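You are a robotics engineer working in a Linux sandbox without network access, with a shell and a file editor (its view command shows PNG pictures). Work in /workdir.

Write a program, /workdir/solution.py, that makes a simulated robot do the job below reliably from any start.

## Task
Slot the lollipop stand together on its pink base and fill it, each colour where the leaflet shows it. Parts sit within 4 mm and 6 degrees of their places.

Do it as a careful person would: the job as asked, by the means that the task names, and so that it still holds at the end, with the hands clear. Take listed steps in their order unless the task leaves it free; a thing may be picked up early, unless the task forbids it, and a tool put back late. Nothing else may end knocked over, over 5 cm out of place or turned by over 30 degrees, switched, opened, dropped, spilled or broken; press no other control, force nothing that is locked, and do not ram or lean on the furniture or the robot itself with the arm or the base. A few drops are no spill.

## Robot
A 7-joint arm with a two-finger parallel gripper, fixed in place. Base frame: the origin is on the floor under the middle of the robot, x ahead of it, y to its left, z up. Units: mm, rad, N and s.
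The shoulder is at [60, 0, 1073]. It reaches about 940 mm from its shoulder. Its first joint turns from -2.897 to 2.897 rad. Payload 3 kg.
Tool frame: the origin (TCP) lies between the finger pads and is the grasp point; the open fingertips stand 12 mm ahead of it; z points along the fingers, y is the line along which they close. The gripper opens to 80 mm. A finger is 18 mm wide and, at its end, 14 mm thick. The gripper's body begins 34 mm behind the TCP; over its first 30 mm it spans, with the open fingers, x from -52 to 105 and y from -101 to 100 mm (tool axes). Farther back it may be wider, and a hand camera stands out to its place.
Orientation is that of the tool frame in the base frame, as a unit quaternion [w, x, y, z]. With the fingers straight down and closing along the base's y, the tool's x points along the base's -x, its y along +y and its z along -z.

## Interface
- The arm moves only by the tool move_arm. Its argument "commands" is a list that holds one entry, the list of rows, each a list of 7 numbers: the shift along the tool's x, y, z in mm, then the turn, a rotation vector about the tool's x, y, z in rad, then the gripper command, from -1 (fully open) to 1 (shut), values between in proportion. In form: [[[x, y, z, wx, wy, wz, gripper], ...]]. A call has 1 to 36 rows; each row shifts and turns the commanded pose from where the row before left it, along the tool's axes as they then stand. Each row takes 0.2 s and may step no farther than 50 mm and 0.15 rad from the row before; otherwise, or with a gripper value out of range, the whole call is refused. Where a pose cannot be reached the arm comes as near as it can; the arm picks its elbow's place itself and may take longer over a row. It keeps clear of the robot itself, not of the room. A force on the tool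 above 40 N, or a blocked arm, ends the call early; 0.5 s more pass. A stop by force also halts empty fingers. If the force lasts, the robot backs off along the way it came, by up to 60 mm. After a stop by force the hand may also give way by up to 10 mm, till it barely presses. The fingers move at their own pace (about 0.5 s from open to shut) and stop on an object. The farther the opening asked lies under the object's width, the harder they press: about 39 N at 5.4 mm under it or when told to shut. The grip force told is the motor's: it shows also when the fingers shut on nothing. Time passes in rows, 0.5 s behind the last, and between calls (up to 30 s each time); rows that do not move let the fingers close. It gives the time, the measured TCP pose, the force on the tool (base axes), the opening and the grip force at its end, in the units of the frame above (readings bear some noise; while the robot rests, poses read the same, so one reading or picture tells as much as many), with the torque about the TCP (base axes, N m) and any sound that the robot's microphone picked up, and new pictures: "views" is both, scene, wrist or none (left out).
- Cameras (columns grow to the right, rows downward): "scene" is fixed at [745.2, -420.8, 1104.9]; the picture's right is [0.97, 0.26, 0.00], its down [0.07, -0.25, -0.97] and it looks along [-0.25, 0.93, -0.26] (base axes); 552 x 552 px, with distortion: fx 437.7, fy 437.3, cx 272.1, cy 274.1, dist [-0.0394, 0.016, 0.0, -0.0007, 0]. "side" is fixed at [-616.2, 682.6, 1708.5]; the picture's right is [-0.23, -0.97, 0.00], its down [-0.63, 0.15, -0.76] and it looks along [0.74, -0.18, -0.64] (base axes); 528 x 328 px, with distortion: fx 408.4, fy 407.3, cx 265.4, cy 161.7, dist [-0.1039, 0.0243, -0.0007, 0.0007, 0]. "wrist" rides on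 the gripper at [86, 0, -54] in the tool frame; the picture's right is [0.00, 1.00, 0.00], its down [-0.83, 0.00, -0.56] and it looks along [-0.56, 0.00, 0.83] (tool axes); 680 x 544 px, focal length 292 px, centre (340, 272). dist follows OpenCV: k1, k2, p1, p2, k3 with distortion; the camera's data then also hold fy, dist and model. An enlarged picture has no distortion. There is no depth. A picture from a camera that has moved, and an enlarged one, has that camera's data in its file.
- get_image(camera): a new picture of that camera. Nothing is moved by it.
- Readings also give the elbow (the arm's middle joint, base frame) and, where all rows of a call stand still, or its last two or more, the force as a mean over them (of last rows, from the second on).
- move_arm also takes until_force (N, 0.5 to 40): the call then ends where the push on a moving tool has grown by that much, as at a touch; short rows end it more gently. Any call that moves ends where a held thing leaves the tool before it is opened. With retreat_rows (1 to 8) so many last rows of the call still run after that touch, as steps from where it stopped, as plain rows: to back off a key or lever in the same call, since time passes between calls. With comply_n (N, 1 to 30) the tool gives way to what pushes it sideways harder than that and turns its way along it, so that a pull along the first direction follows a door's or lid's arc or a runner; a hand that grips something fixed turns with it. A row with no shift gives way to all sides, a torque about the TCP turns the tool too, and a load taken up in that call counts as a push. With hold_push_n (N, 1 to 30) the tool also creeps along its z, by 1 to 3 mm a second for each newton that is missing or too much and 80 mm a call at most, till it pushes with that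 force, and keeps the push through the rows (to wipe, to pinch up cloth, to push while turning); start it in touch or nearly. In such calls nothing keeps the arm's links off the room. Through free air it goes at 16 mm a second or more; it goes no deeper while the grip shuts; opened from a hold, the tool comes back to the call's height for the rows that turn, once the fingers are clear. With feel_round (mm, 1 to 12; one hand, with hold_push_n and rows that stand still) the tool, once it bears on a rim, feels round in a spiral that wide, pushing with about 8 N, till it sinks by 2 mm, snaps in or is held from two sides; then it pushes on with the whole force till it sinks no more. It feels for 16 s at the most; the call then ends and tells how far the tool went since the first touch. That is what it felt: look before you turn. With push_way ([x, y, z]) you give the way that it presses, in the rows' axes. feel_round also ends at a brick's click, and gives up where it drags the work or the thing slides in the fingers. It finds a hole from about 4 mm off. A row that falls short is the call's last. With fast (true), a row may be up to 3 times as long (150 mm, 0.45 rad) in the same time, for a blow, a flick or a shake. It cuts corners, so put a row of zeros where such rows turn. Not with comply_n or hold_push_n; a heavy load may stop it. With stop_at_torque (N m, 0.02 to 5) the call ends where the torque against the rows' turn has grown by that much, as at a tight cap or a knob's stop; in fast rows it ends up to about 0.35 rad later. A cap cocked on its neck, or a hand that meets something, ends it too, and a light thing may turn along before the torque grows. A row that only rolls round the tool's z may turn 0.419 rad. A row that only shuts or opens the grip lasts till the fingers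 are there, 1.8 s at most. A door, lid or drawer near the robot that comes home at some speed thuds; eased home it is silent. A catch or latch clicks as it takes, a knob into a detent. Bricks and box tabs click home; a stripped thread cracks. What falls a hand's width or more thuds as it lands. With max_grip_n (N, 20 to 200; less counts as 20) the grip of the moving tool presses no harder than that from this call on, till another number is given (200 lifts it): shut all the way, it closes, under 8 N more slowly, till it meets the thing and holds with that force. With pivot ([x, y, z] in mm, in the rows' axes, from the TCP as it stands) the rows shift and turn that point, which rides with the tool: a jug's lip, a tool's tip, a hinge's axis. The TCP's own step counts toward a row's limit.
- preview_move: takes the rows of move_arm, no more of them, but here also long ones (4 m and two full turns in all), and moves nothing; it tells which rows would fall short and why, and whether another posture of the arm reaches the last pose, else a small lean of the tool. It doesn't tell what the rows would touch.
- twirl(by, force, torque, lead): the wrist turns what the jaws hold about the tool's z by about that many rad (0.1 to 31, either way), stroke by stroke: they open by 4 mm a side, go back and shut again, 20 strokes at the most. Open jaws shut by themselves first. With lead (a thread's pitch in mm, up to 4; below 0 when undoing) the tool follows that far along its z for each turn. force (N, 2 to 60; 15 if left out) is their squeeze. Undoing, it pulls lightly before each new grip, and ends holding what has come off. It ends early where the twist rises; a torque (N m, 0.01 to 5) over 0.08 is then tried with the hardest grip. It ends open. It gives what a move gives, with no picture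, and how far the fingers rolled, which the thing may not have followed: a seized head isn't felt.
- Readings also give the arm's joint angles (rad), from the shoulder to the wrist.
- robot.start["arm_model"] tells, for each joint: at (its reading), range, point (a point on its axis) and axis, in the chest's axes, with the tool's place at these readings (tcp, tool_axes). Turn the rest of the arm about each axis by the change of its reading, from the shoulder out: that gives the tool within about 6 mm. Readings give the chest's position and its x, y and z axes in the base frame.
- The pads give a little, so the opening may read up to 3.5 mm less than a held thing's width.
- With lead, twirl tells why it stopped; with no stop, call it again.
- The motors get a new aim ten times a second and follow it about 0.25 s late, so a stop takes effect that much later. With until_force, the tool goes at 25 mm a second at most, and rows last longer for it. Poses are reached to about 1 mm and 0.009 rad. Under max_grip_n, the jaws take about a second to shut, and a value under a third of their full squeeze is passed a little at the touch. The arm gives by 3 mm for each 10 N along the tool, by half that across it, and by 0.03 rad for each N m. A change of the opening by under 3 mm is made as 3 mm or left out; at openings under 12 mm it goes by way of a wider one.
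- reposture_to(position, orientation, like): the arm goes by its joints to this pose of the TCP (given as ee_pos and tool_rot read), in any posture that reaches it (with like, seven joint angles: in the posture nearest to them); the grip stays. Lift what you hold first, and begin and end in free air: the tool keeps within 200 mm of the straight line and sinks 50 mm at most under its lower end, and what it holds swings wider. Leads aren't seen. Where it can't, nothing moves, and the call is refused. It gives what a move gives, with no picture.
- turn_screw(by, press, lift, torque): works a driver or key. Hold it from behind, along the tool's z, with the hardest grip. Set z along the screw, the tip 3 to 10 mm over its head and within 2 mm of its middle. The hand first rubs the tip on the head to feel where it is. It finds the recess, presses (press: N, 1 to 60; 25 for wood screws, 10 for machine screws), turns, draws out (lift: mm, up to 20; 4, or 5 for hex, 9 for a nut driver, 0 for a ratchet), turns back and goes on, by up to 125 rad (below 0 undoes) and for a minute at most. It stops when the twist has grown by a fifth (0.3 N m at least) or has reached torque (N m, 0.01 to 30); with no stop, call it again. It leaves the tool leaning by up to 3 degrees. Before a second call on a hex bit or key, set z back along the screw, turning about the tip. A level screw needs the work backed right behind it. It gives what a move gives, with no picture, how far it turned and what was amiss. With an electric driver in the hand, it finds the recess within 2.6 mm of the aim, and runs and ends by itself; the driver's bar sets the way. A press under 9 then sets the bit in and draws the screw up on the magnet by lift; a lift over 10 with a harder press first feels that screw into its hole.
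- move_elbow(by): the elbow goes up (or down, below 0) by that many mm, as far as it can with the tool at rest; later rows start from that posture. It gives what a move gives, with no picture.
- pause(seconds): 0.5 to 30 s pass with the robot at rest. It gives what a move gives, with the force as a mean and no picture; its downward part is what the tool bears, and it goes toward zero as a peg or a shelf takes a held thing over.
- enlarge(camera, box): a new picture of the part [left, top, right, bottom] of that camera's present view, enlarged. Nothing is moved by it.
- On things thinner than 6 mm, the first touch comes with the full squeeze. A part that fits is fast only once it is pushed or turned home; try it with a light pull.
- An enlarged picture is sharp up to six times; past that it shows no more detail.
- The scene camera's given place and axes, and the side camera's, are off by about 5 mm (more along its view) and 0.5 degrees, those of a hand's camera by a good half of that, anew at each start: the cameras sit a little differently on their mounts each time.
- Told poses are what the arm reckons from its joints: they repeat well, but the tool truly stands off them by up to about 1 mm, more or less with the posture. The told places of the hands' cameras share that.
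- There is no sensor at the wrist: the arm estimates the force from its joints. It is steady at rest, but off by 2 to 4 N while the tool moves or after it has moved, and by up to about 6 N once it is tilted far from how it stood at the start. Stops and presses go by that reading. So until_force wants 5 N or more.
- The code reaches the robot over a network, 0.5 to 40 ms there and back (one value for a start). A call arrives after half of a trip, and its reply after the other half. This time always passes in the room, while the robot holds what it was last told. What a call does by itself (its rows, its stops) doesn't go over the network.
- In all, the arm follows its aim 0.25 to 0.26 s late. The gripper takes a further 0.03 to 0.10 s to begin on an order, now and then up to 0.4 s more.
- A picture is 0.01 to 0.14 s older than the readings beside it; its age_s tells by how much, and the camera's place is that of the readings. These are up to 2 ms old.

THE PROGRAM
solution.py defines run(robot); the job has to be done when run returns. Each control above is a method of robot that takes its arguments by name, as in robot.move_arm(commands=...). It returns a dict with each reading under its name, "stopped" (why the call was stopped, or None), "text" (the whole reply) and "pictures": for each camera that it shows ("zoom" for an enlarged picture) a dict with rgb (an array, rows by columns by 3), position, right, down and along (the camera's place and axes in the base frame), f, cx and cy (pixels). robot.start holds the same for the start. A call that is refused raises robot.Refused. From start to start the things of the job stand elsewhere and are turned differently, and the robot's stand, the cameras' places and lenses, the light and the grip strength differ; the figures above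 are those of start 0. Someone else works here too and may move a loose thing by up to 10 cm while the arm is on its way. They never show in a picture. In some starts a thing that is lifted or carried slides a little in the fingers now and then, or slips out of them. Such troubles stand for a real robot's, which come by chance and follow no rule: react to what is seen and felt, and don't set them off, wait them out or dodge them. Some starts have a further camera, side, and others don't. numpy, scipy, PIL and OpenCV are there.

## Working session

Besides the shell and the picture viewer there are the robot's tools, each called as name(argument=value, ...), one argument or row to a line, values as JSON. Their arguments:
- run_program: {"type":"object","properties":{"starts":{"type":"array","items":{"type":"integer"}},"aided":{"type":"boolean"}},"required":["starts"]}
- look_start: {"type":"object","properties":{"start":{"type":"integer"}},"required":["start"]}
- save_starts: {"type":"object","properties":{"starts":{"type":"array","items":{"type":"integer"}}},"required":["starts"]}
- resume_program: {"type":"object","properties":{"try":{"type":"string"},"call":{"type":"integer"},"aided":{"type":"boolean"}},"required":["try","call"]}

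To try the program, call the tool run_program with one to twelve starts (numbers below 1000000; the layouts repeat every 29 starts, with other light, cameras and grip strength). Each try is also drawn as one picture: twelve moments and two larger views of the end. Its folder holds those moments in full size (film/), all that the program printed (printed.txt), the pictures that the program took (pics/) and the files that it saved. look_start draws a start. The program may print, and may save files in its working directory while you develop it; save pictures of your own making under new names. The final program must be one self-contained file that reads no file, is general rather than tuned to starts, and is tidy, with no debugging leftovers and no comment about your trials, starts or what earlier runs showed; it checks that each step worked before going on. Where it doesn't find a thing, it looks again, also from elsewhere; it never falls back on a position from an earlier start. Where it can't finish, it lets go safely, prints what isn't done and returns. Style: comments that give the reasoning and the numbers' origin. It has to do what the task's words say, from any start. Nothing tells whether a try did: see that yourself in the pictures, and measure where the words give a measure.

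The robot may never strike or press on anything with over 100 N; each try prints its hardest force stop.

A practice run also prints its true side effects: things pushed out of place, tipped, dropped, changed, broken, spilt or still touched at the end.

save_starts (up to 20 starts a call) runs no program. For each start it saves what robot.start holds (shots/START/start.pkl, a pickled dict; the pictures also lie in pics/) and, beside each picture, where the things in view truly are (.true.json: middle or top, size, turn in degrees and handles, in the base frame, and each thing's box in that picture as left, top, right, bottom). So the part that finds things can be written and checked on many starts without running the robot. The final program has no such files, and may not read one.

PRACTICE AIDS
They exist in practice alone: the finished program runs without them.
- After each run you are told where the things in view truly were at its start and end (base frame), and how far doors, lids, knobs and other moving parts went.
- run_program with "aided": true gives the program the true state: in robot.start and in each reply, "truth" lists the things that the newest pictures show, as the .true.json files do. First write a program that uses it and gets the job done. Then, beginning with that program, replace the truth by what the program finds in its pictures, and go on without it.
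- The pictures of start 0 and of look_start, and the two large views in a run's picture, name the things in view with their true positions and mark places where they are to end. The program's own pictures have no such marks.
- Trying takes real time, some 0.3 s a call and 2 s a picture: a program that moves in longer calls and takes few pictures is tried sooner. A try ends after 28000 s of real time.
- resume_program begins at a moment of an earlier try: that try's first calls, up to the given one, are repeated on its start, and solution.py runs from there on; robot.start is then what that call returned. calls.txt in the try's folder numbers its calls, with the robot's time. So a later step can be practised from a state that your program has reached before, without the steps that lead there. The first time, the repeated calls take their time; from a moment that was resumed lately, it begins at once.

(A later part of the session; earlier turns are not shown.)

```bash
cd /workdir && cat src/f_arm.py src/g_planning.py
```

```text
# ---------------------------------------------------------------------------------------------------------------------
# Driving the robot
# ---------------------------------------------------------------------------------------------------------------------

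class Arm:
    """The robot's controls in terms of poses. Rows add up on the commanded pose, so that is tracked here as aim."""

    def __init__(self, robot):
        self.robot, self.kinematics, self.camera = robot, Kinematics(robot.start), Camera()
        self.aim = np.eye(4)
        self.read(robot.start)
        self.width = self.opening

    def read(self, reading):
        w, x, y, z = reading["tool_rot"]
        self.tool = shift(reading["ee_pos"]) @ turn(Rotation.from_quat([x, y, z, w]).as_rotvec())
        self.posture, self.opening = np.array(reading["joint angles"]), reading["opening"]
        self.force, self.stopped = np.array(reading["force"]), reading["stopped"]
        distance, angle = apart(self.aim, self.tool)
        self.short = bool(self.stopped) or distance > 4 or angle > 0.03
        if self.short:
            self.aim = self.tool

    def pass_through(self, poses, **options):
        """One row for each pose, and a last one in which the arm comes to rest."""
        grip = float(np.clip(1 - self.width / 40, -1, 1))
        for batch in np.array_split(poses, 1 + (len(poses) - 1) // 35):
            steps = [inv(a) @ b for a, b in zip([self.aim, *batch], [*batch, batch[-1]])]
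            rows = [[*step[:3, 3].tolist(), *turn_of(step).tolist(), grip] for step in steps]
            reading = self.robot.move_arm(commands=[rows], **options)
            self.aim = batch[-1]
            self.read(reading)
            if self.short:
                break

    def move(self, goal, step=15, **options):
        """A straight move, in rows of step mm."""
        distance, angle = apart(self.aim, goal)
        count = max(1, int(np.ceil(max(distance / step, angle / 0.08))))
        change = inv(self.aim) @ goal
        self.pass_through([self.aim @ shift(share * change[:3, 3]) @ turn(share * turn_of(change))
                           for share in np.linspace(0, 1, count + 1)[1:]], **options)

    def swing_to(self, posture):
        """Takes the tool along the curve that it makes when all joints turn evenly, at 3/4 of a row's limits."""
        if np.any(np.greater(apart(self.aim, self.tool), (1.5, 0.014))):  # more than the arm's own error: left by a stop
            self.aim = self.tool
        rough = self.kinematics.forward(np.linspace(self.posture, posture, 11))[0]
        pace = np.max([apart(a, b) for a, b in zip(rough, rough[1:])] / np.array([37, 0.11]))
        self.pass_through(self.kinematics.forward(np.linspace(self.posture, posture, 2 + int(10 * pace))[1:])[0])

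    def reposture(self, posture):
        """Rows leave the elbow to the arm, so it may have to be set. Where that is refused, it stays as it is."""
        goal = self.kinematics.forward(posture)[0][0]
        x, y, z, w = Rotation.from_matrix(goal[:3, :3]).as_quat().tolist()
        with contextlib.suppress(self.robot.Refused):
            reading = self.robot.reposture_to(position=goal[:3, 3].tolist(), orientation=[w, x, y, z],
                                              like=posture.tolist())
            self.aim = goal
            self.read(reading)

    def set_fingers(self, width):
        self.width = min(width, 80)
        self.move(self.aim)

    def picture(self):
        return self.robot.get_image(camera="wrist")["pictures"]["wrist"]

    def view_of(self, picture):
        return View(picture, self.camera, moved(self.tool, [PALM, *finger_boxes(self.opening)]))

    def look(self):
        return self.view_of(self.picture())

    def look_closely(self, view, points):
        """An enlarged view of the points, from where the given view was taken."""
        pixels, size = view.project(points), np.array(view.rgb.shape[1::-1])
        low, high = np.clip(pixels.min(0) - 25, 0, size - 60), np.clip(pixels.max(0) + 25, 60, size)
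        reply = self.robot.enlarge(camera="wrist", box=[int(bound) for bound in (*low, *high)])
        return self.view_of(reply["pictures"]["zoom"])

    def balance_white(self):
        """Sets the camera's gains so that the white shanks of the open fingers come out grey."""
        view = self.look()
        shanks = np.array([[[10, s * (self.opening / 2 + 12 + back / 2), -back] for back in range(10, 20)]
                           for s in (1, -1)])
        white = np.median(view.sample(view.project(carry(self.tool, shanks))), (0, 1))
        self.camera.gains = np.float32(white.max() / white)


# ---------------------------------------------------------------------------------------------------------------------
# Planning grips and routes
# ---------------------------------------------------------------------------------------------------------------------

IMPOSSIBLE = 1000.0
STAND_OFF = 60.0  # the hand comes in and leaves along its fingers by this much
BALL_WIDTH, BALL_AHEAD = 26.0, 4.5  # a ball sinks into the pads' grooves; held this far out, the tips clear the table
ROBOT_STAND = [box(-130, 150, -100, 100, 0, 1000), box(-400, -130, -300, 300, 0, 2000)]  # column and camera pole


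def crowding(room, least, ample):
    """A cost that grows as the room shrinks from ample to least."""
    return np.where(room < least, IMPOSSIBLE, 3 * np.clip((ample - room) / (ample - least), 0, 1) ** 2)


def raised(pose, height):
    return shift(height * Z) @ pose


def backed(tool, distance=STAND_OFF):
    return tool @ shift(-distance * Z)


def spread_over(poses, balls):
    """Centres (poses, balls, 3) and radii of balls that ride with each of the poses."""
    poses = np.array(poses)
    return balls[:, :3] @ poses[:, :3, :3].transpose(0, 2, 1) + poses[:, None, :3, 3], balls[:, 3]


def tools_round(point, azimuth, tilts):
    """Tool poses at a point, from all sides, with the fingers closing along a level line."""
    return [shift(point) @ turn((azimuth + aside * DEG) * Z) @ turn(tilt * DEG * Y) @ DOWN
            for aside in range(0, 360, 15) for tilt in tilts]


def grips_to_fit(thing):
    """Cost, tool pose and width of each grip in which the hand camera sees what has to be slotted in."""
    if isinstance(thing.shape, Lollipop):
        # By the ball, the stick slanting towards the camera: its tip is then seen, and the hand keeps off the card.
        stick = -thing.pose[:3, 2]
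        for tool in tools_round(thing.pose[:3, 3], heading(stick), range(-54, 55, 9)):
            x, y, z = stick @ tool[:3, :3]
            slant = np.arctan2(x, z) / DEG
            if abs(y) < 0.55 and 30 < slant < 58:
                yield ((slant - 45) / 14) ** 2 + (y / 0.45) ** 2, backed(tool, BALL_AHEAD), BALL_WIDTH
        return
    if thing.shape is SIDE:  # by the two edges of its post, so that the camera faces the panel
        spots = [(cost, shift(POST_X, 0, SIDE_HEIGHT - depth) @ turn(s * np.pi / 2 * Z))
                 for s in (1, -1) for cost, depth in ((0, 26), (0.5, 17))]
        width, leans = POST_WIDTH, (0, 12, 24, 36, -12, -24)
    else:  # from above and off the middle, so that the camera looks down past the near end
        width, heights, offsets = ((RAIL_WIDTH, (15, 18), (28, 5, 50)) if thing.shape is RAIL
                                   else (CARD_THICKNESS, (CARD_HEIGHT - 20, CARD_HEIGHT - 10), (40, 60)))
        spots = [(abs(x - offsets[0]) / 30 + 0.5 * (z > heights[0]), turn(angle * Z) @ shift(-x, 0, z))
                 for x in offsets for z in heights for angle in (0, np.pi)]
        leans = (0, 12, 24, -12, -24)
    for (cost, spot), lean in itertools.product(spots, leans):
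        tool = thing.pose @ spot @ DOWN @ turn(-lean * DEG * Y)
        if room_round(*spread_over([tool], HAND_BALLS), thing.boxes)[0] > 4:
            yield cost + (lean / 30) ** 2, tool, width


def grips_to_shift(thing):
    """As above, for merely laying a thing elsewhere. Any grip on a lollipop will do that keeps off its frill."""
    if not isinstance(thing.shape, Lollipop):
        yield from grips_to_fit(thing)
        return
    stick = -thing.pose[:3, 2]
    for tool in tools_round(thing.pose[:3, 3], heading(stick), range(-36, 37, 12)):
        sideways, steepness = abs(stick @ tool[:3, 1]), -tool[2, 2]
        if sideways < 0.55:
            yield 2 * sideways + 3 * (1 - steepness), backed(tool, BALL_AHEAD), BALL_WIDTH
        if sideways < 0.05:
            yield 4 + 6 * (1 - steepness), shift((STICK_START + 12) * stick) @ backed(tool, 6), 2 * STICK_RADIUS


def alike_poses(shape, pose):
    """The poses in which a shape fills the same room."""
    count = 24 if isinstance(shape, Lollipop) else 1 if shape is SIDE else 2
    return [pose @ turn(2 * np.pi * k / count * Z) for k in range(count)]


def nearest_alike(shape, pose, near):
    if isinstance(shape, Lollipop):
        return shift(pose[:3, 3]) @ swing(near[:3, 2], pose[:3, 2]) @ shift(-near[:3, 3]) @ near
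    return min(alike_poses(shape, pose), key=lambda alike: apart(alike, near)[1])


class Reach(typing.NamedTuple):
    """How the hand takes or leaves a thing."""
    cost: float = IMPOSSIBLE
    tool: np.ndarray = None
    width: float = 0.0  # of the thing between the pads
    gap: float = 0.0  # of the open fingers
    rise: float = 0.0  # that lifts the thing clear of all else
    empty: np.ndarray = None  # posture from which the empty hand moves in
    laden: np.ndarray = None  # posture with the thing lifted


def cheapest(reaches):
    return sorted(reaches, key=lambda reach: reach.cost)


class Planner:
    """Plans over the scene's table, among the given things."""

    def __init__(self, kinematics, scene, things):
        self.kinematics, self.scene, self.things = kinematics, scene, things
        self.boxes, self.floor = ROBOT_STAND + boxes_of(things), scene.table_height

    def room(self, centres, radii):
        return np.minimum(room_round(centres, radii, self.boxes), (centres[..., 2] - radii).min(1) - self.floor)

    def rise_for(self, shape, pose):
        rises = np.arange(40, 141, 10)
        rooms = self.room(*spread_over([raised(pose, rise) for rise in rises], shape.balls))
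        return rises[np.argmax(rooms >= min(20, rooms.max()))]

    def for_hand(self, tool, width, rise, cost=0.0):
        """Weighs a pose of the hand alone. Its tips may come close to the table, whose height is known well."""
        way = [backed(tool, distance) for distance in (0, 12, 25, 40, STAND_OFF)]
        way += [raised(tool, height) for height in np.linspace(0, rise, 5)[1:]]
        cost += crowding(self.room(*spread_over(way, HAND_BALLS)).min(), 4, 16)
        reaches = [Reach()]
        for gap, risk in ((round(width + 14), 0), (round(width + 7), 1)) if cost < IMPOSSIBLE else ():
            fingers = room_round(*spread_over(way, hand_balls(gap)[len(HAND_BALLS):]), self.boxes).min()
            tips = min(pose[2, 3] - np.abs(pose[2, :3]) @ half for pose, half, _ in moved(tool, finger_boxes(gap)))
            risk += crowding(fingers, 0.5, 7) + crowding(tips - self.floor, -1, 1.5)
            reaches.append(Reach(cost + risk, tool, width, gap, rise))
            if risk < 1:
                break
        return cheapest(reaches)[0]

    def for_arm(self, reach, near=None):
        """Adds the best posture of the arm, if need be one near a given posture, and its cost."""
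        postures = self.kinematics.postures(reach.tool) if reach.cost < IMPOSSIBLE else []
        if len(postures):
            rooms = self.room(*self.kinematics.arm_balls(postures)[1:])
            costs = self.kinematics.strain(postures) + crowding(rooms, 8, 45)
            if near is not None:  # swinging the wrist over makes for a long carry
                costs += 0.3 * np.abs(postures[:, 4] - near[4])
            for index in np.argsort(costs)[:12:4]:
                empty, laden = (self.kinematics.follow(postures[index], end)
                                for end in (backed(reach.tool), raised(reach.tool, reach.rise)))
                if costs[index] < IMPOSSIBLE and empty is not None and laden is not None:
                    return reach._replace(cost=reach.cost + costs[index], empty=empty, laden=laden)
        return Reach()

    def delivery(self, shape, hold, width, goals, posture, bound=IMPOSSIBLE):
        """The best way to leave a thing at one of alike goals, given its pose in the tool frame."""
        best, rise = Reach(), self.rise_for(shape, goals[0])
        for reach in cheapest(self.for_hand(goal @ inv(hold), width, rise) for goal in goals):
            if reach.cost < min(best.cost, bound):
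                best = cheapest([best, self.for_arm(reach, posture)])[0]
        return best

    def picks(self, thing, grips):
        """The grips for which the hand has room. A thing that lies under another is taken only if need be."""
        lifted = spread_over([raised(thing.pose, height) for height in (3, 6, 10, 15)], thing.shape.balls)
        covered = room_round(*lifted, boxes_of(t for t in self.things if isinstance(t.shape, Part))).min() < -1.5
        rise = self.rise_for(thing.shape, thing.pose)
        return cheapest(self.for_hand(tool, width, rise, cost + 3 * covered) for cost, tool, width in grips)

    def transfer(self, thing, picks, goals, bound=IMPOSSIBLE):
        """The best of the picks for bringing the thing to a goal, with the cost of the whole."""
        best = Reach()
        for pick in picks:
            pick = self.for_arm(pick) if pick.cost < bound else pick
            if pick.cost < bound:
                hold = inv(pick.tool) @ thing.pose
                drop = self.delivery(thing.shape, hold, pick.width, goals, pick.laden, bound - pick.cost)
                total = pick.cost + drop.cost
                if total < bound:
                    best, bound = pick._replace(cost=total), total - 0.3  # a smaller gain is not worth the search
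        return best

    def fitting(self, thing, goal):
        return self.transfer(thing, self.picks(thing, grips_to_fit(thing)), alike_poses(thing.shape, goal))

    def free_spots(self, thing):
        """Poses in which the thing could lie on the table within easy reach, the roomy and near ones first."""
        lying = shift(-thing.pose[:3, 3]) @ thing.pose
        if isinstance(thing.shape, Lollipop):
            dip = np.arcsin((BALL_RADIUS - STICK_RADIUS) / (STICK_END - STICK_RADIUS))
            axis, height = np.cos(dip) * level(heading(lying[:3, 2])) + np.sin(dip) * Z, BALL_RADIUS
        else:
            axis, height = Z, 0
        lying = raised(swing(lying[:3, 2], axis) @ lying, self.floor + height)
        spots = [shift(self.kinematics.shoulder * [1, 1, 0] + radius * level(azimuth * DEG)) @ turn(yaw * DEG * Z) @ lying
                 for radius in range(380, 760, 45) for azimuth in range(-150, 150, 5) for yaw in range(0, 360, 45)]
        spots = [spot for spot in spots if self.scene.from_edge(spot[:3, 3]) > 55
                 and min(map(self.scene.from_edge, carry(spot, thing.shape.feet))) > 45]
        rooms = room_round(*spread_over(spots, thing.shape.balls), self.boxes)
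        costs = crowding(rooms, 15, 55) + [norm(spot[:3, 3] - thing.pose[:3, 3]) / 300 for spot in spots]
        return [spots[index] for index in np.argsort(costs) if costs[index] < IMPOSSIBLE]

    def rooms_along(self, postures, balls):
        """The room round arm, hand and load at every 10 mm or so of moves from each posture to the next."""
        ends = spread_over(self.kinematics.forward(postures)[0], balls)[0]
        counts = 2 + norm(np.diff(ends, axis=0), axis=2).max(1) // 10
        dense = np.vstack([np.linspace(a, b, int(count)) for a, b, count in zip(postures, postures[1:], counts)])
        tools, centres, radii = self.kinematics.arm_balls(dense)
        return np.minimum(self.room(*spread_over(tools, balls)), self.room(centres, radii))

    def route(self, start, goal, balls):
        """Postures from start to goal. The TCP goes round the shoulder, as low as is clear, so nothing can fall far."""
        ends = self.kinematics.forward([start, goal])[0][:, :3, 3] - self.kinematics.shoulder
        count = 2 + int(np.abs(goal - start).max() / 0.8)
        radii, azimuths, heights = (np.linspace(*pair, count) for pair in (norm(ends[:, :2], axis=1), heading(ends.T),
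                                                                           ends[:, 2]))
        wanted = min(22, *(self.rooms_along(np.array([end, end]), balls)[0] - 3 for end in (start, goal)))
        best_room, best = -np.inf, None
        for rise in (None, 0, 40, 80, 120, 170, 230):
            points = np.c_[radii * np.cos(azimuths), radii * np.sin(azimuths),
                           heights if rise is None else np.full(count, heights.max() + rise)]
            between = self.kinematics.bend_to(np.linspace(start, goal, count), points + self.kinematics.shoulder)
            postures = np.array([start, *(p for p in between if min(norm(p - start), norm(p - goal)) > 0.03), goal])
            room = self.rooms_along(postures, balls).min()
            if room > best_room:
                best_room, best = room, postures
            if room >= wanted:
                break
        if best_room < min(wanted, 6):
            raise Retry("there is no clear way")
        return [p for a, b in zip(best, best[1:]) for p in np.linspace(a, b, 2 + int(np.abs(b - a).max() / 0.9))[1:]]
```

```bash
cd /workdir && cat src/h_stand.py src/i_job.py
```

```text
# ---------------------------------------------------------------------------------------------------------------------
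# The stand. Its frame is the base's: seen from the front, x runs to the right and y to the back.
# ---------------------------------------------------------------------------------------------------------------------

SLOT_FLOOR = BASE_HEIGHT - SLOT_DEPTH


class Place:
    """Where a part belongs, the places that bear it, and the thing that sits there."""

    def __init__(self, name, shape, pose, bearers):
        self.name, self.shape, self.pose, self.bearers, self.thing = name, shape, pose, bearers, None


class Stand:
    def __init__(self, base, rows):
        """places are in the order of the leaflet's steps."""
        self.base, self.rest = base, base.pose
        sides = [Place(name + " side", SIDE, shift(x, 0, SLOT_FLOOR) @ turn(np.pi / 2 * Z), [])
                 for name, x in (("left", -SLOT_X), ("right", SLOT_X))]
        rails = [Place(name + " rail", RAIL, shift(0, y, SLOT_FLOOR + height - RAIL_NOTCH), sides)
                 for name, (y, height) in zip(("back", "front"), SEATS)]
        card = Place("header card", CARD, shift(0, FORK_X, SLOT_FLOOR + FORK_FLOOR - CARD_NOTCH), sides)
        holes = [Place(f"{colour} lollipop in the {rail.name}", LOLLIPOPS[colour],
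                       rail.pose @ shift(x, 0, RAIL_HEIGHT - HOLE_DEPTH + STICK_END), [rail])
                 for rail, row in zip(rails, rows) for x, colour in zip(HOLE_XS, row)]
        self.places = [*sides, *rails[::-1], card, *holes]  # the low rail first: it spaces the sides for the high one

    @property
    def things(self):
        return [self.base] + [place.thing for place in self.places if place.thing]

    def due(self, place):
        """The pose that a part has in a stand without play."""
        return self.base.pose @ place.pose

    def opening(self, place):
        """The pose in which a part meets its bearers as they stand: a side can lean by 4 degrees in its slot."""
        due = self.due(place)
        foot = carry(due, place.shape.feet.mean(0) + RAIL_NOTCH * Z)
        offsets = [carry(bearer.thing.pose @ inv(self.due(bearer)), foot) - foot for bearer in place.bearers]
        return shift(np.mean(offsets, 0) * [1, 1, 0]) @ due if offsets else due

    def shift_to(self, pose):
        change = pose @ inv(self.base.pose)
        for thing in self.things:
            thing.pose = change @ thing.pose

    def fit(self, views, scene):
        """Brings the poses of base, sides and rails up to date. False if the stand is not seen where it was."""
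        self.shift_to(self.rest)
        frame = [thing for thing in self.things if thing.shape in (BASE, SIDE, RAIL)]
        local = [inv(self.rest) @ thing.pose for thing in frame]
        whole = np.array([1.5, 1.5, 1, 0.003, 0.003, 0.008])

        def arrange(values):
            base = self.rest @ shift((values[:6] * whole)[:3]) @ turn((values[:6] * whole)[3:])
            return [base] + [base @ pose @ (shift(0.4 * a, 0.3 * b, 0) @ turn(0.025 * c * X) if thing.shape is SIDE
                                            else shift(1.5 * a, 0.5 * b, 0.4 * c))
                             for thing, pose, (a, b, c) in zip(frame[1:], local[1:], values[6:].reshape(-1, 3))]

        fit = Fit([thing.shape for thing in frame], views, arrange, 3 + 3 * len(frame), boxes_of(scene.things, frame))
        if fit.share > 0.5:
            self.shift_to(fit.pose)
            for thing, pose in zip(frame, fit.poses):
                thing.pose = pose
        return fit


# ---------------------------------------------------------------------------------------------------------------------
# The job
# ---------------------------------------------------------------------------------------------------------------------

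TOUCH = 9.0  # N; the force reading is off by up to 4 N on the move
AWKWARD = 4.5  # a dearer grip than this is so cramped that the thing is better laid elsewhere first


class Job:
    def __init__(self, robot):
        self.arm, self.scene = Arm(robot), Scene()
        self.stand = None
        self.held, self.hold, self.pick = None, None, None  # the thing in the hand, its pose there, how it was taken

    def planner(self, but=None, also=()):
        things = [thing for thing in (*self.scene.things, *also) if thing not in (but, self.held)]
        return Planner(self.arm.kinematics, self.scene, things)

    @property
    def base(self):
        return self.scene.all(BASE)[0]

    def loose(self, shape):
        return [thing for thing in self.scene.all(shape) if thing not in self.stand.things]

    # Moving ----------------------------------------------------------------------------------------------------------

    def check_hold(self):
        if self.held:
            self.held.pose = self.arm.tool @ self.hold
            if self.arm.opening < 0.4 * self.pick.width:
                lost, self.held = self.held, None
                self.scene.things.remove(lost)
                raise Retry(f"the {lost.shape.name} has slipped out")

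    def move(self, goal, **options):
        self.arm.move(goal, **options)
        self.check_hold()

    def travel(self, posture):
        balls = hand_balls(round(self.arm.opening))
        if self.held:
            load = self.held.shape.balls
            balls = np.vstack([balls, np.c_[carry(self.hold, load[:, :3]), load[:, 3]]])
        for waypoint in self.planner().route(self.arm.posture, posture, balls):
            self.arm.swing_to(waypoint)
            if not self.arm.stopped and (self.arm.short or np.abs(self.arm.posture - waypoint).max() > 0.35):
                self.arm.reposture(waypoint)
            self.check_hold()
            if self.arm.short:
                raise Retry("the arm was stopped on its way")

    # Looking ---------------------------------------------------------------------------------------------------------

    def look_from(self, tools):
        views = []
        for tool in tools:
            reach = self.planner().for_arm(self.planner().for_hand(backed(tool, -STAND_OFF), 66, 0))
            if reach.cost < IMPOSSIBLE:
                self.travel(reach.empty)
                views.append(self.arm.look())
        return views

    def azimuth_of(self, point):
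        return heading(point - self.arm.kinematics.shoulder)

    def overhead(self, azimuth, yaw=0.0, tilt=0.1, radius=480):
        """A pose for looking down, a little over shoulder height: nothing on a table reaches up there."""
        point = self.arm.kinematics.shoulder + (radius + 120) * level(azimuth) - 120 * level(azimuth + yaw) + 30 * Z
        return shift(point) @ turn((azimuth + yaw) * Z) @ turn(tilt * Y) @ DOWN

    def look_round(self, azimuth):
        """Views of one part of the table from the left, the right and the front."""
        return self.look_from(self.overhead(azimuth, yaw * DEG, tilt, 450)
                              for yaw, tilt in ((-80, 0.25), (0, 0.55), (80, 0.25)))

    def sweep(self, azimuth):
        return self.look_from(self.overhead(azimuth + aside * DEG) for aside in (-50, -25, 0, 25))

    def find_base(self):
        """Turns from where the hand is until the base is seen, and learns the camera's place and the table from it."""
        first = self.azimuth_of(self.arm.tool[:3, 3])
        for aside in (0, 30, 60, -30, 90, -60, 120, -90, -120):
            for eye, direction in base_rays(self.look_from([self.overhead(first + aside * DEG)])):
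                azimuth = self.azimuth_of(eye + 400 * direction / max(-direction[2], 0.3))  # about table height
                views = self.sweep(azimuth) + self.look_round(azimuth)
                rays = base_rays(views)
                middle = meeting_point(rays) if len(rays) > 1 else eye
                for top in Plan(views, middle, 200, middle[2]).matches(["pink"], rectangle(236, 156),
                                                                       rectangle(276, 196))[:1]:
                    base = Thing(BASE, raised(top, -BASE_HEIGHT))
                    for _ in range(2):
                        fit = calibrate(self.arm.camera, base, views)
                        base.pose = fit.pose
                    if fit.good:
                        self.scene.things, self.scene.table_height = [base], base.pose[2, 3]
                        self.scene.table_outline = Plan(views, middle, 900, base.pose[2, 3]).table_outline()
                        return views
                    self.arm.camera.offset = np.eye(4)
        raise Stuck("the pink base was not found")

    def complete_scene(self, views):
        """Finds what is not known yet, looking from further places for as long as something is missing."""
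        self.scene.find_missing(views)
        for aside in (-25, 20, -50, 0, 45):
            if not self.scene.missing():
                break
            views = views[-3:] + self.look_round(self.azimuth_of(self.base.middle) + aside * DEG)
            self.scene.find_missing(views)

    def survey(self):
        self.arm.set_fingers(80)
        self.arm.balance_white()
        views = self.find_base()
        self.complete_scene(views)
        for leaflet in self.scene.all(LEAFLET):
            rows = read_leaflet(leaflet, views) or read_leaflet(
                leaflet, self.look_round(self.azimuth_of(carry(leaflet.pose, 150 * X))))
            if rows:
                self.choose_front()
                self.stand = Stand(self.base, rows)
                return
        raise Stuck("the leaflet could not be read")

    def look_again(self, near):
        """Forgets whatever is no longer where it was, and finds it anew."""
        self.arm.set_fingers(80)
        views = self.look_round(self.azimuth_of(near))
        self.fit_stand(views)
        for thing in [thing for thing in self.scene.things if thing not in self.stand.things]:
            fit = fit_things([thing], views, 2, 0.02, boxes_of(self.scene.things, [thing]))
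            if fit.good and not self.scene.gone(thing, views):
                thing.pose = fit.pose
            elif fit.samples > 60:
                self.scene.things.remove(thing)
        self.complete_scene(views)

    def fit_stand(self, views):
        if self.stand.fit(views, self.scene).share < 0.5:
            raise Retry("the stand is not where it was")

    def fit_held(self, view, just_taken=False):
        """Measures the thing's pose in the hand. The pads fix it across them; along them it can slide and pivot."""
        shape, tool, screens = self.held.shape, self.arm.tool, boxes_of(self.scene.things, [self.held])
        turns = np.array([0.04] * 3 if isinstance(shape, Lollipop) else [0.01, 0.03, 0.01])

        def fit_from(pose, doubt):
            return fit_things([Thing(shape, pose)], [view], (2 * doubt, 1, 2 * doubt), turns * doubt, screens, tool)

        fit = fit_from(self.held.pose, 1 if just_taken else 0.15)
        if fit.support < 0.7:
            down = unit(carry(turn(-turn_of(tool)), -Z) * [1, 0, 1])
            guesses = np.array([tool @ shift(slide * down) @ turn(pivot * DEG * Y) @ self.hold
                                for slide in range(0, 41, 4) for pivot in range(-60, 61, 3)])
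            filled = colour_share([view], np.array([carry(pose, shape.inside) for pose in guesses]), shape.colour, [])
            guesses = [*guesses[20::82], *guesses[np.argsort(-filled)[:24:2]]]
            fits = [fit_from(self.held.pose, 1)] + [fit_from(fit_from(pose, 2.5).pose, 1) for pose in guesses]
            fit = max([fit] + fits, key=lambda other: other.good * (other.support + 0.1 * (other is fit)))
        if not fit.good:
            raise Retry(f"the {shape.name} is not seen in the hand")
        self.held.pose, self.hold = fit.pose, inv(tool) @ fit.pose

    # Taking and leaving ----------------------------------------------------------------------------------------------

    def take(self, thing, pick):
        self.arm.set_fingers(pick.gap)
        self.travel(pick.empty)
        tool = pick.tool
        for distance in (20, 0):  # it may be moved at any time, so it is looked at before each leg
            view = self.arm.look()
            fit = fit_things([thing], [view], (2.5, 2.5, 0.7), (0.015, 0.015, 0.04),
                             boxes_of(self.scene.things, [thing]))
            if not fit.good or self.scene.gone(thing, [view]):
                self.move(backed(tool))
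                raise Retry(f"the {thing.shape.name} is not where it was")
            change = fit.pose @ inv(thing.pose)
            tool = shift(carry(change, tool[:3, 3])) @ turn(turn_of(change) * Z) @ shift(-tool[:3, 3]) @ tool
            thing.pose = fit.pose
            self.move(backed(tool, distance), step=5, until_force=TOUCH)
        self.arm.set_fingers(0)
        if abs(self.arm.opening - pick.width) > min(4, 0.6 * pick.width):
            self.arm.set_fingers(pick.gap)
            self.move(backed(tool))
            raise Retry(f"the fingers missed the {thing.shape.name}")
        self.held, self.hold, self.pick = thing, inv(self.arm.tool) @ thing.pose, pick
        self.move(raised(self.arm.aim, pick.rise), step=8)
        self.fit_held(self.arm.look(), just_taken=True)

    def release(self, gap):
        self.held.pose, self.held = self.arm.tool @ self.hold, None
        self.arm.set_fingers(gap)
        self.move(backed(self.arm.aim), step=8)

    def lay_elsewhere(self, thing, goal, coming):
        """Lays a thing where it can be taken for its goal, even once the coming parts stand. True if there is a way."""
        now, later = self.planner(thing), self.planner(thing, coming)
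        picks = cheapest(now.for_arm(pick) for pick in now.picks(thing, grips_to_shift(thing)))[:12]
        spots = (spot for spot in later.free_spots(thing)[:60] if later.fitting(Thing(thing.shape, spot), goal).cost < 3)
        for spot in itertools.islice(spots, 10 * (picks[0].cost < IMPOSSIBLE)):
            pick = now.transfer(thing, picks, [spot], picks[0].cost + 4)
            if pick.cost < IMPOSSIBLE:
                hold = inv(pick.tool) @ thing.pose
                self.take(thing, pick)
                drop = now.delivery(thing.shape, hold, pick.width, [spot], pick.laden)
                self.travel(drop.laden)
                self.move(raised(drop.tool, 12))
                self.move(drop.tool, step=2, until_force=TOUCH)
                self.release(drop.gap)
                return True
        return False

    def misfit(self, goal):
        """How far each foot of the held thing is from its place."""
        return carry(self.held.pose, self.held.shape.feet) - carry(goal, self.held.shape.feet)

    def sight(self, place):
        """Measures the held thing and the stand in one picture, so that the camera's own errors cancel. Gives the goal."""
        view = self.arm.look()
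        self.fit_held(view)
        self.fit_stand([view])
        return nearest_alike(place.shape, self.stand.opening(place), self.held.pose)

    def hover(self, goal, height):
        """Shifts the feet over the goal. The hand is not turned: it turns only in steps of half a degree."""
        for _ in range(3):
            off = self.misfit(raised(goal, height)).mean(0)
            if np.all(np.abs(off) < [0.55, 0.55, 1.5]):
                break
            self.move(shift(-off) @ self.arm.aim, step=5)

    def lower(self, goal):
        """Goes straight down until the thing bears. Gives how far its feet then are above the goal."""
        self.move(raised(self.arm.aim, -self.misfit(goal)[:, 2].mean() - 2), step=2, until_force=TOUCH)
        return self.misfit(goal)[:, 2].mean()

    def seat(self, place):
        shape = place.shape
        drop = self.planner().delivery(shape, self.hold, self.pick.width, alike_poses(shape, self.stand.due(place)), self.arm.posture)
        if drop.cost >= IMPOSSIBLE:
            raise Retry("the grip does not suit the place")
        self.travel(drop.laden)
        self.move(raised(self.sight(place), shape.entry + 5) @ inv(self.hold), step=8)
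        for aside in (0, 1, -1, 2, -2):
            goal = self.sight(place)
            self.hover(shift(aside * np.cross(Z, self.arm.tool[:3, 1])) @ goal, shape.entry + 4)
            self.lower(goal)
            goal = self.sight(place)
            if self.misfit(goal)[:, 2].max() < 2.8:
                self.move(raised(self.arm.tool, 0.3))
                place.thing = self.held
                self.release(drop.gap)
                place.thing.pose = nearest_alike(shape, place.thing.pose, self.stand.due(place))
                self.fit_stand([self.arm.look()])
                return
            self.move(raised(self.arm.aim, shape.entry + 5 - self.misfit(goal)[:, 2].min()))
        self.move(raised(self.arm.aim, drop.rise))
        raise Stuck("it does not go in")

    # The steps -------------------------------------------------------------------------------------------------------

    def choose_front(self):
        """The base is the same both ways round. The stand faces the arm, and failing that the lollipops."""
        sweets = np.mean([thing.middle for thing in self.scene.things if isinstance(thing.shape, Lollipop)], 0)
        front = unit(self.arm.kinematics.shoulder - self.base.middle) + 0.6 * unit(sweets - self.base.middle)
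        self.base.pose = min(alike_poses(BASE, self.base.pose), key=lambda pose: pose[:3, 1] @ front)

    def coming(self, place):
        """Stand-ins for the parts that will be in the stand by the time this place is filled."""
        before = self.stand.places[:self.stand.places.index(place)]
        return [Thing(other.shape, self.stand.due(other)) for other in before if not other.thing]

    def clear_the_way(self):
        """Goes through the job in thought. What the growing stand would put out of reach is laid elsewhere now."""
        used = []
        for place in self.stand.places:
            goal, coming = self.stand.due(place), self.coming(place)
            costs = {thing: Planner(self.arm.kinematics, self.scene,
                                    [other for other in self.scene.things + coming if other not in (thing, *used)]
                                    ).fitting(thing, goal).cost for thing in self.loose(place.shape) if thing not in used}
            for thing in sorted(costs, key=costs.get)[:1]:
                used.append(thing)
                if costs[thing] > AWKWARD and place.shape not in (SIDE, CARD):
                    self.lay_elsewhere(thing, goal, coming)

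    def fill(self, place):
        if not self.held:
            goal = self.stand.due(place)
            picks = {thing: self.planner(thing).fitting(thing, goal) for thing in self.loose(place.shape)}
            if not picks:
                raise Retry(f"no {place.shape.name} is to be seen")
            thing = min(picks, key=lambda thing: picks[thing].cost)
            if picks[thing].cost >= IMPOSSIBLE:
                if place.shape in (SIDE, CARD) or not self.lay_elsewhere(thing, goal, []):
                    raise Retry(f"the {place.shape.name} cannot be reached")
                return
            self.take(thing, picks[thing])
        self.seat(place)

    def keep_trying(self, step, *arguments):
        for _ in range(4):
            try:
                return step(*arguments)
            except Retry as trouble:
                print("Trying again:", trouble)
                if not self.held:
                    self.look_again(self.arm.tool[:3, 3])
        raise Stuck("a step kept failing")

    def do(self):
        self.survey()
        self.keep_trying(self.clear_the_way)
        for place in self.stand.places:
            while not place.thing:
                self.keep_trying(self.fill, place)
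        self.look_from([self.overhead(self.azimuth_of(self.base.middle))])


def run(robot):
    job = Job(robot)
    try:
        job.do()
    except Stuck as trouble:
        print("Not finished:", trouble)
```

```bash
cd /workdir && cat dev/overlay.py tools.py show.py crop.py; ls runs | tail -30
```

```text
# ======== DEV OVERLAY ========
import pickle,time,traceback
np.set_printoptions(precision=1,suppress=True,linewidth=220)
_L=open('log.txt','w');_J=[None];_N=[0];_TR=[[]];_T=[0];_C=[0]
def _log(*a): print('%5.0f c%-3d'%(_T[0],_C[0]),*a,file=_L,flush=True)
def _wrap(cls,name,before=None,after=None):
    f=getattr(cls,name)
    def g(self,*a,**k):
        if before: before(self,*a,**k)
        r=f(self,*a,**k)
        if after: after(self,r,*a,**k)
        return r
    setattr(cls,name,g)
class _Rob:
    def __init__(s,r): s.r=r;s.start=r.start;s.Refused=r.Refused
    def __getattr__(s,n):
        def g(**k):
            _C[0]+=1
            try: r=getattr(s.r,n)(**k)
            except s.Refused as e: _log('REFUSED',n,e);raise
            _T[0]=r.get('time_s',_T[0])
            if r.get('truth') and r.get('pictures'): _TR[0]=r['truth']
            ex={a:b for a,b in r.items() if a not in('stopped','text','time_s','ee_pos','tool_rot','force','ft_torque','opening','grip_force','joint angles','elbow','chest position','chest axes','pictures','truth','age_s') and 'mean' not in a and 'joints allow' not in a and a!='taken' and not a.startswith('stopped')}
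            if r.get('stopped') or ex: _log('   !',n,(r.get('stopped') or '').replace('the force on the tool changed by as much as was asked','TOUCH').split('; the commanded')[0][:150],ex,r.get('force'),r.get('opening'))
            return r
        return g
_CEN={'base':[0,0,12],'side':[0,0,87.5],'rail':[0,0,11],'card':[0,0,46],'panel holder':[0,0,13],'drilled block':[0,0,14],'leaflet':[0,96,133]}
def _err(t):
    c=carry(t.pose,_CEN.get(t.shape.name,[0,0,-31.8]))
    e=[(c-x['centre'],x['tilt']) for x in _TR[0] if t.shape.name in x['name']]
    return min(e,key=lambda v:norm(v[0])) if e else ''
def _saw(self,v,pic):
    j=_J[0];_N[0]+=1;v.n=_N[0]
    pickle.dump(dict(pic={k:x for k,x in pic.items() if k!='rgb'},png=cv2.imencode('.png',pic['rgb'])[1],tool=self.tool,opening=self.opening,posture=self.posture,gains=self.camera.gains,offset=self.camera.offset,
      things=[(t.shape.name,t.pose,t is j.held) for t in j.scene.things],h=j.scene.table_height,outline=j.scene.table_outline,truth=_TR[0]),open('v%03d.pkl'%v.n,'wb'))
_wrap(Arm,'view_of',after=_saw)
_ft=fit_things;_Q=[0]
def fit_things(things,views,*a,**k):
    f=_ft(things,views,*a,**k)
    if not _Q[0]: _log('    fit',things[0].shape.name[:6],len(things),'v',[v.n for v in views],'sup %.2f col %.2f n %d'%(f.support,f.colour,f.samples),'d',Thing(things[0].shape,f.pose).middle-things[0].middle,turn_of(f.pose@inv(things[0].pose))/DEG,'err',*_err(Thing(things[0].shape,f.pose)))
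    return f
def _q(v):
    def g(*a,**k): _Q[0]=v
    return g
def _fm(s,r,v): _Q[0]=0;_log('found',len(s.things),'missing',s.missing(),'cpu %.0f'%time.process_time())
_wrap(Scene,'find_missing',_q(1),_fm)
_wrap(Job,'survey',after=lambda s,r:_log('cam',s.arm.camera.offset[:3,3],'table %.1f'%s.scene.table_height,[p.name[0] for p in s.stand.places[5:]]))
_wrap(Job,'take',lambda s,t,p:_log('TAKE',t.shape.name,t.pose[:3,3],'cost %.1f gap %d rise %d'%(p.cost,p.gap,p.rise),'z',p.tool[:3,2]*10,'cpu %.0f'%time.process_time()))
_wrap(Job,'seat',lambda s,p:_log('SEAT',p.name))
_wrap(Job,'release',lambda s,*a:_log('RELEASE',s.arm.force))
_wrap(Job,'lay_elsewhere',lambda s,t,*a:_log('LAY',t.shape.name),lambda s,r,*a:_log('laid',r))
_wrap(Job,'look_again',lambda s,*a:_log('LOOK AGAIN'))
_wrap(Job,'hover',after=lambda s,r,g,h:_log('  hover',*(s.misfit(g)@s.base.pose[:3,:3]),'F',s.arm.force))
_wrap(Job,'lower',after=lambda s,r,g,*a:_log('  lower',*(s.misfit(g)@s.base.pose[:3,:3]),'F',s.arm.force@s.base.pose[:3,:3]))
def _sf(s,f,views,sc):
    _log('    stand v',[v.n for v in views],'share %.2f n %d'%(_LF[0].share,_LF[0].samples),'d',(s.base.pose-s.rest)[:3,3]@s.rest[:3,:3],*[f"{p.name[0]}{(p.thing.middle-Thing(p.shape,s.due(p)).middle)@s.rest[:3,:3]}t{(_err(p.thing) or '??')[1]}" for p in s.places[:4] if p.thing])
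_LF=[None];_wrap(Fit,'__init__',after=lambda s,*a:_LF.__setitem__(0,s))
_wrap(Stand,'fit',after=_sf)
_wrap(Job,'sight',after=lambda s,r,p:_log('  misfit',*(s.misfit(r)@s.base.pose[:3,:3])))
_wrap(Arm,'reposture',lambda s,q:np.abs(s.posture-q).max()>.7 and _log('   repost',(s.posture-q)*10,q*10))
_H=[None]
def _fh0(s,v,**k): _Q[0]=1;_H[0]=(s.hold,time.process_time());_FL.clear()
def _fh1(s,r,v,**k):
    _Q[0]=0;f=next(f for f in _FL if f.pose is s.held.pose)
    _log('    held',s.held.shape.name[:6],'v',v.n,'sup %.2f first %.2f/%d'%(f.support,_FL[0].support,len(_FL)),'slid',(s.hold@inv(_H[0][0]))[:3,3],turn_of(s.hold@inv(_H[0][0]))/DEG,'err',*_err(s.held),'op',s.arm.opening)
_FL=[];_wrap(Fit,'__init__',after=lambda s,*a:_FL.append(s))
_wrap(Job,'fit_held',_fh0,_fh1)
_print=print
def print(*a,**k):
    if 'file' not in k: _Q[0]=0;_log('PRINT',*a)
    _print(*a,**k)
_wrap(Job,'__init__',after=lambda s,*a:_J.__setitem__(0,s))
_run=run
def run(robot):
    try: _run(_Rob(robot))
    except Exception as e: _log(traceback.format_exc());print('CRASH',repr(e)[:200])
    finally: print('t',_T[0],'calls',_C[0],'pics',_N[0],'cpu %.0f'%time.process_time())
import pickle,json,glob,numpy as np
def truth(s):
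    th={}
    for f in sorted(glob.glob(f'/workdir/shots/{s}/pics/*.true.json')):
        for t in json.load(open(f))['things']:
            th[(t['name'],tuple(t.get('centre',t.get('top',[]))))]=t
    return [t for k,t in sorted(th.items())]
def start(s):
    return pickle.load(open(f'/workdir/shots/{s}/start.pkl','rb'))
def montage(files,out,cols=3,scale=1.0):
    import cv2
    ims=[cv2.imread(f) if isinstance(f,str) else f for f in files]
    ims=[cv2.resize(i,None,fx=scale,fy=scale,interpolation=cv2.INTER_AREA if scale<1 else cv2.INTER_CUBIC) if scale!=1 else i for i in ims]
    h=max(i.shape[0] for i in ims);w=max(i.shape[1] for i in ims)
    cols=min(cols,len(ims))
    W=np.zeros((h*((len(ims)+cols-1)//cols),w*cols,3),np.uint8)
    for k,i in enumerate(ims): W[(k//cols)*h:(k//cols)*h+i.shape[0],(k%cols)*w:(k%cols)*w+i.shape[1]]=i
    cv2.imwrite(out,W)
def proj(P,X):
    d=np.asarray(X,float)-P['position'];z=d@P['along']
    return np.stack([P['cx']+P['f']*(d@P['right'])/z,P['cy']+P['f']*(d@P['down'])/z],-1)
def rectify(P,o,a,b,ra,rb,k,grid=10):
    import cv2
    A,B=np.meshgrid(np.arange(ra[0],ra[1],1/k),np.arange(rb[1],rb[0],-1/k))
    uv=(proj(P,o+A[...,None]*a+B[...,None]*b)-.5).astype(np.float32)
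    im=cv2.remap(P['rgb'][...,::-1].copy(),uv[...,0],uv[...,1],cv2.INTER_CUBIC)
    if grid:
        ov=im.copy()
        for x in range(int(np.ceil(ra[0]/grid))*grid,int(ra[1]),grid):
            u=int(round((x-ra[0])*k));cv2.line(ov,(u,0),(u,im.shape[0]),(255,0,0),1)
            if x%(2*grid)==0:
                for t in(im,ov):cv2.putText(t,str(x),(u-8,10),0,.35,(0,255,255),1)
        for y in range(int(np.ceil(rb[0]/grid))*grid,int(rb[1]),grid):
            v=int(round((rb[1]-y)*k));cv2.line(ov,(0,v),(im.shape[1],v),(255,0,0),1)
            if y%(2*grid)==0:
                for t in(im,ov):cv2.putText(t,str(y),(0,v+3),0,.35,(0,255,255),1)
        im=cv2.addWeighted(im,.75,ov,.25,0)
    return im
def ld(f): return pickle.load(open(f,'rb'))
def src(parts='abcde'):
    return ''.join(open(f).read() for f in sorted(glob.glob('/workdir/src/*.py')) if f.split('/')[-1][0] in parts)
def load(parts='abcdefghij'):
    import importlib,sys
    open('/tmp/sol_mod.py','w').write(src(parts));sys.path.insert(0,'/tmp');return importlib.import_module('sol_mod')
def overlay(M,view,things,scale=1):
    import cv2
    im=cv2.resize(np.ascontiguousarray(view.raw[...,::-1]),None,fx=scale,fy=scale,interpolation=cv2.INTER_CUBIC)
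    for t in things:
        s=M.Sighting(view,t.shape,t.pose,M.boxes_of(things,[t]))
        for p,o in zip(s.pixels,s.on_outline): cv2.circle(im,tuple(np.int32(((p+.5)*scale-.5)*16)),14,(0,0,0) if o else (255,0,255),-1,cv2.LINE_AA,4)
    return im
def run_dir(s): return sorted(glob.glob(f'/workdir/runs/*_start{s}'))[-1] if '_' not in str(s) else f'/workdir/runs/{s}'
def logged(M,s,n):
    import cv2
    D=ld(f'{run_dir(s)}/v{n:03d}.pkl');cam=M.Camera();cam.gains,cam.offset=D['gains'],D['offset']
    v=M.View(dict(D['pic'],rgb=cv2.imdecode(D['png'],1)),cam,M.moved(D['tool'],[M.PALM]+M.finger_boxes(D['opening'])))
    sh={x.name:x for x in [M.BASE,M.SIDE,M.RAIL,M.CARD,M.HOLDER,M.BLOCK,M.LEAFLET,*M.LOLLIPOPS.values()]}
    th=[M.Thing(sh[a],p) for a,p,h in D['things']];D['held']=next((t for t,x in zip(th,D['things']) if x[2]),None)
    return v,th,D
import sys;from tools import *
import cv2
M=load();s=sys.argv[1];ims=[];sc=1.0
for a in sys.argv[2:]:
    if a.startswith('x'): sc=float(a[1:]);continue
    v,th,D=logged(M,s,int(a.rstrip('r')));im=overlay(M,v,[] if a.endswith('r') else th,sc);cv2.putText(im,a,(5,20),0,.7,(0,255,255),2);ims.append(im)
montage(ims,'v/m.png',max(1,int(2100/(680*sc))))
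import sys;from tools import *
import cv2
M=load();s=sys.argv[1];x0,y0,x1,y1,sc=map(int,sys.argv[2].split(','));ims=[]
for a in sys.argv[3:]:
    v,th,D=logged(M,s,int(a.rstrip('r')));im=overlay(M,v,[] if a.endswith('r') else th,sc)[y0*sc:y1*sc,x0*sc:x1*sc].copy();cv2.putText(im,a,(5,20),0,.7,(0,255,255),2);ims.append(im)
montage(ims,'v/m.png',max(1,int(2000/((x1-x0)*sc))))
004_start5
005_start5
006_start5
007_start5
008_start0
009_start11
009_start12
009_start18
009_start23
009_start24
009_start4
009_start6
009_start7
010_start18
011_start18
012_start18
013_start18
014_start18
015_start18
016_start18
017_start18
018_start18
019_start1
019_start18
019_start2
020_start18
021_start1
021_start18
021_start2
021_start3
```

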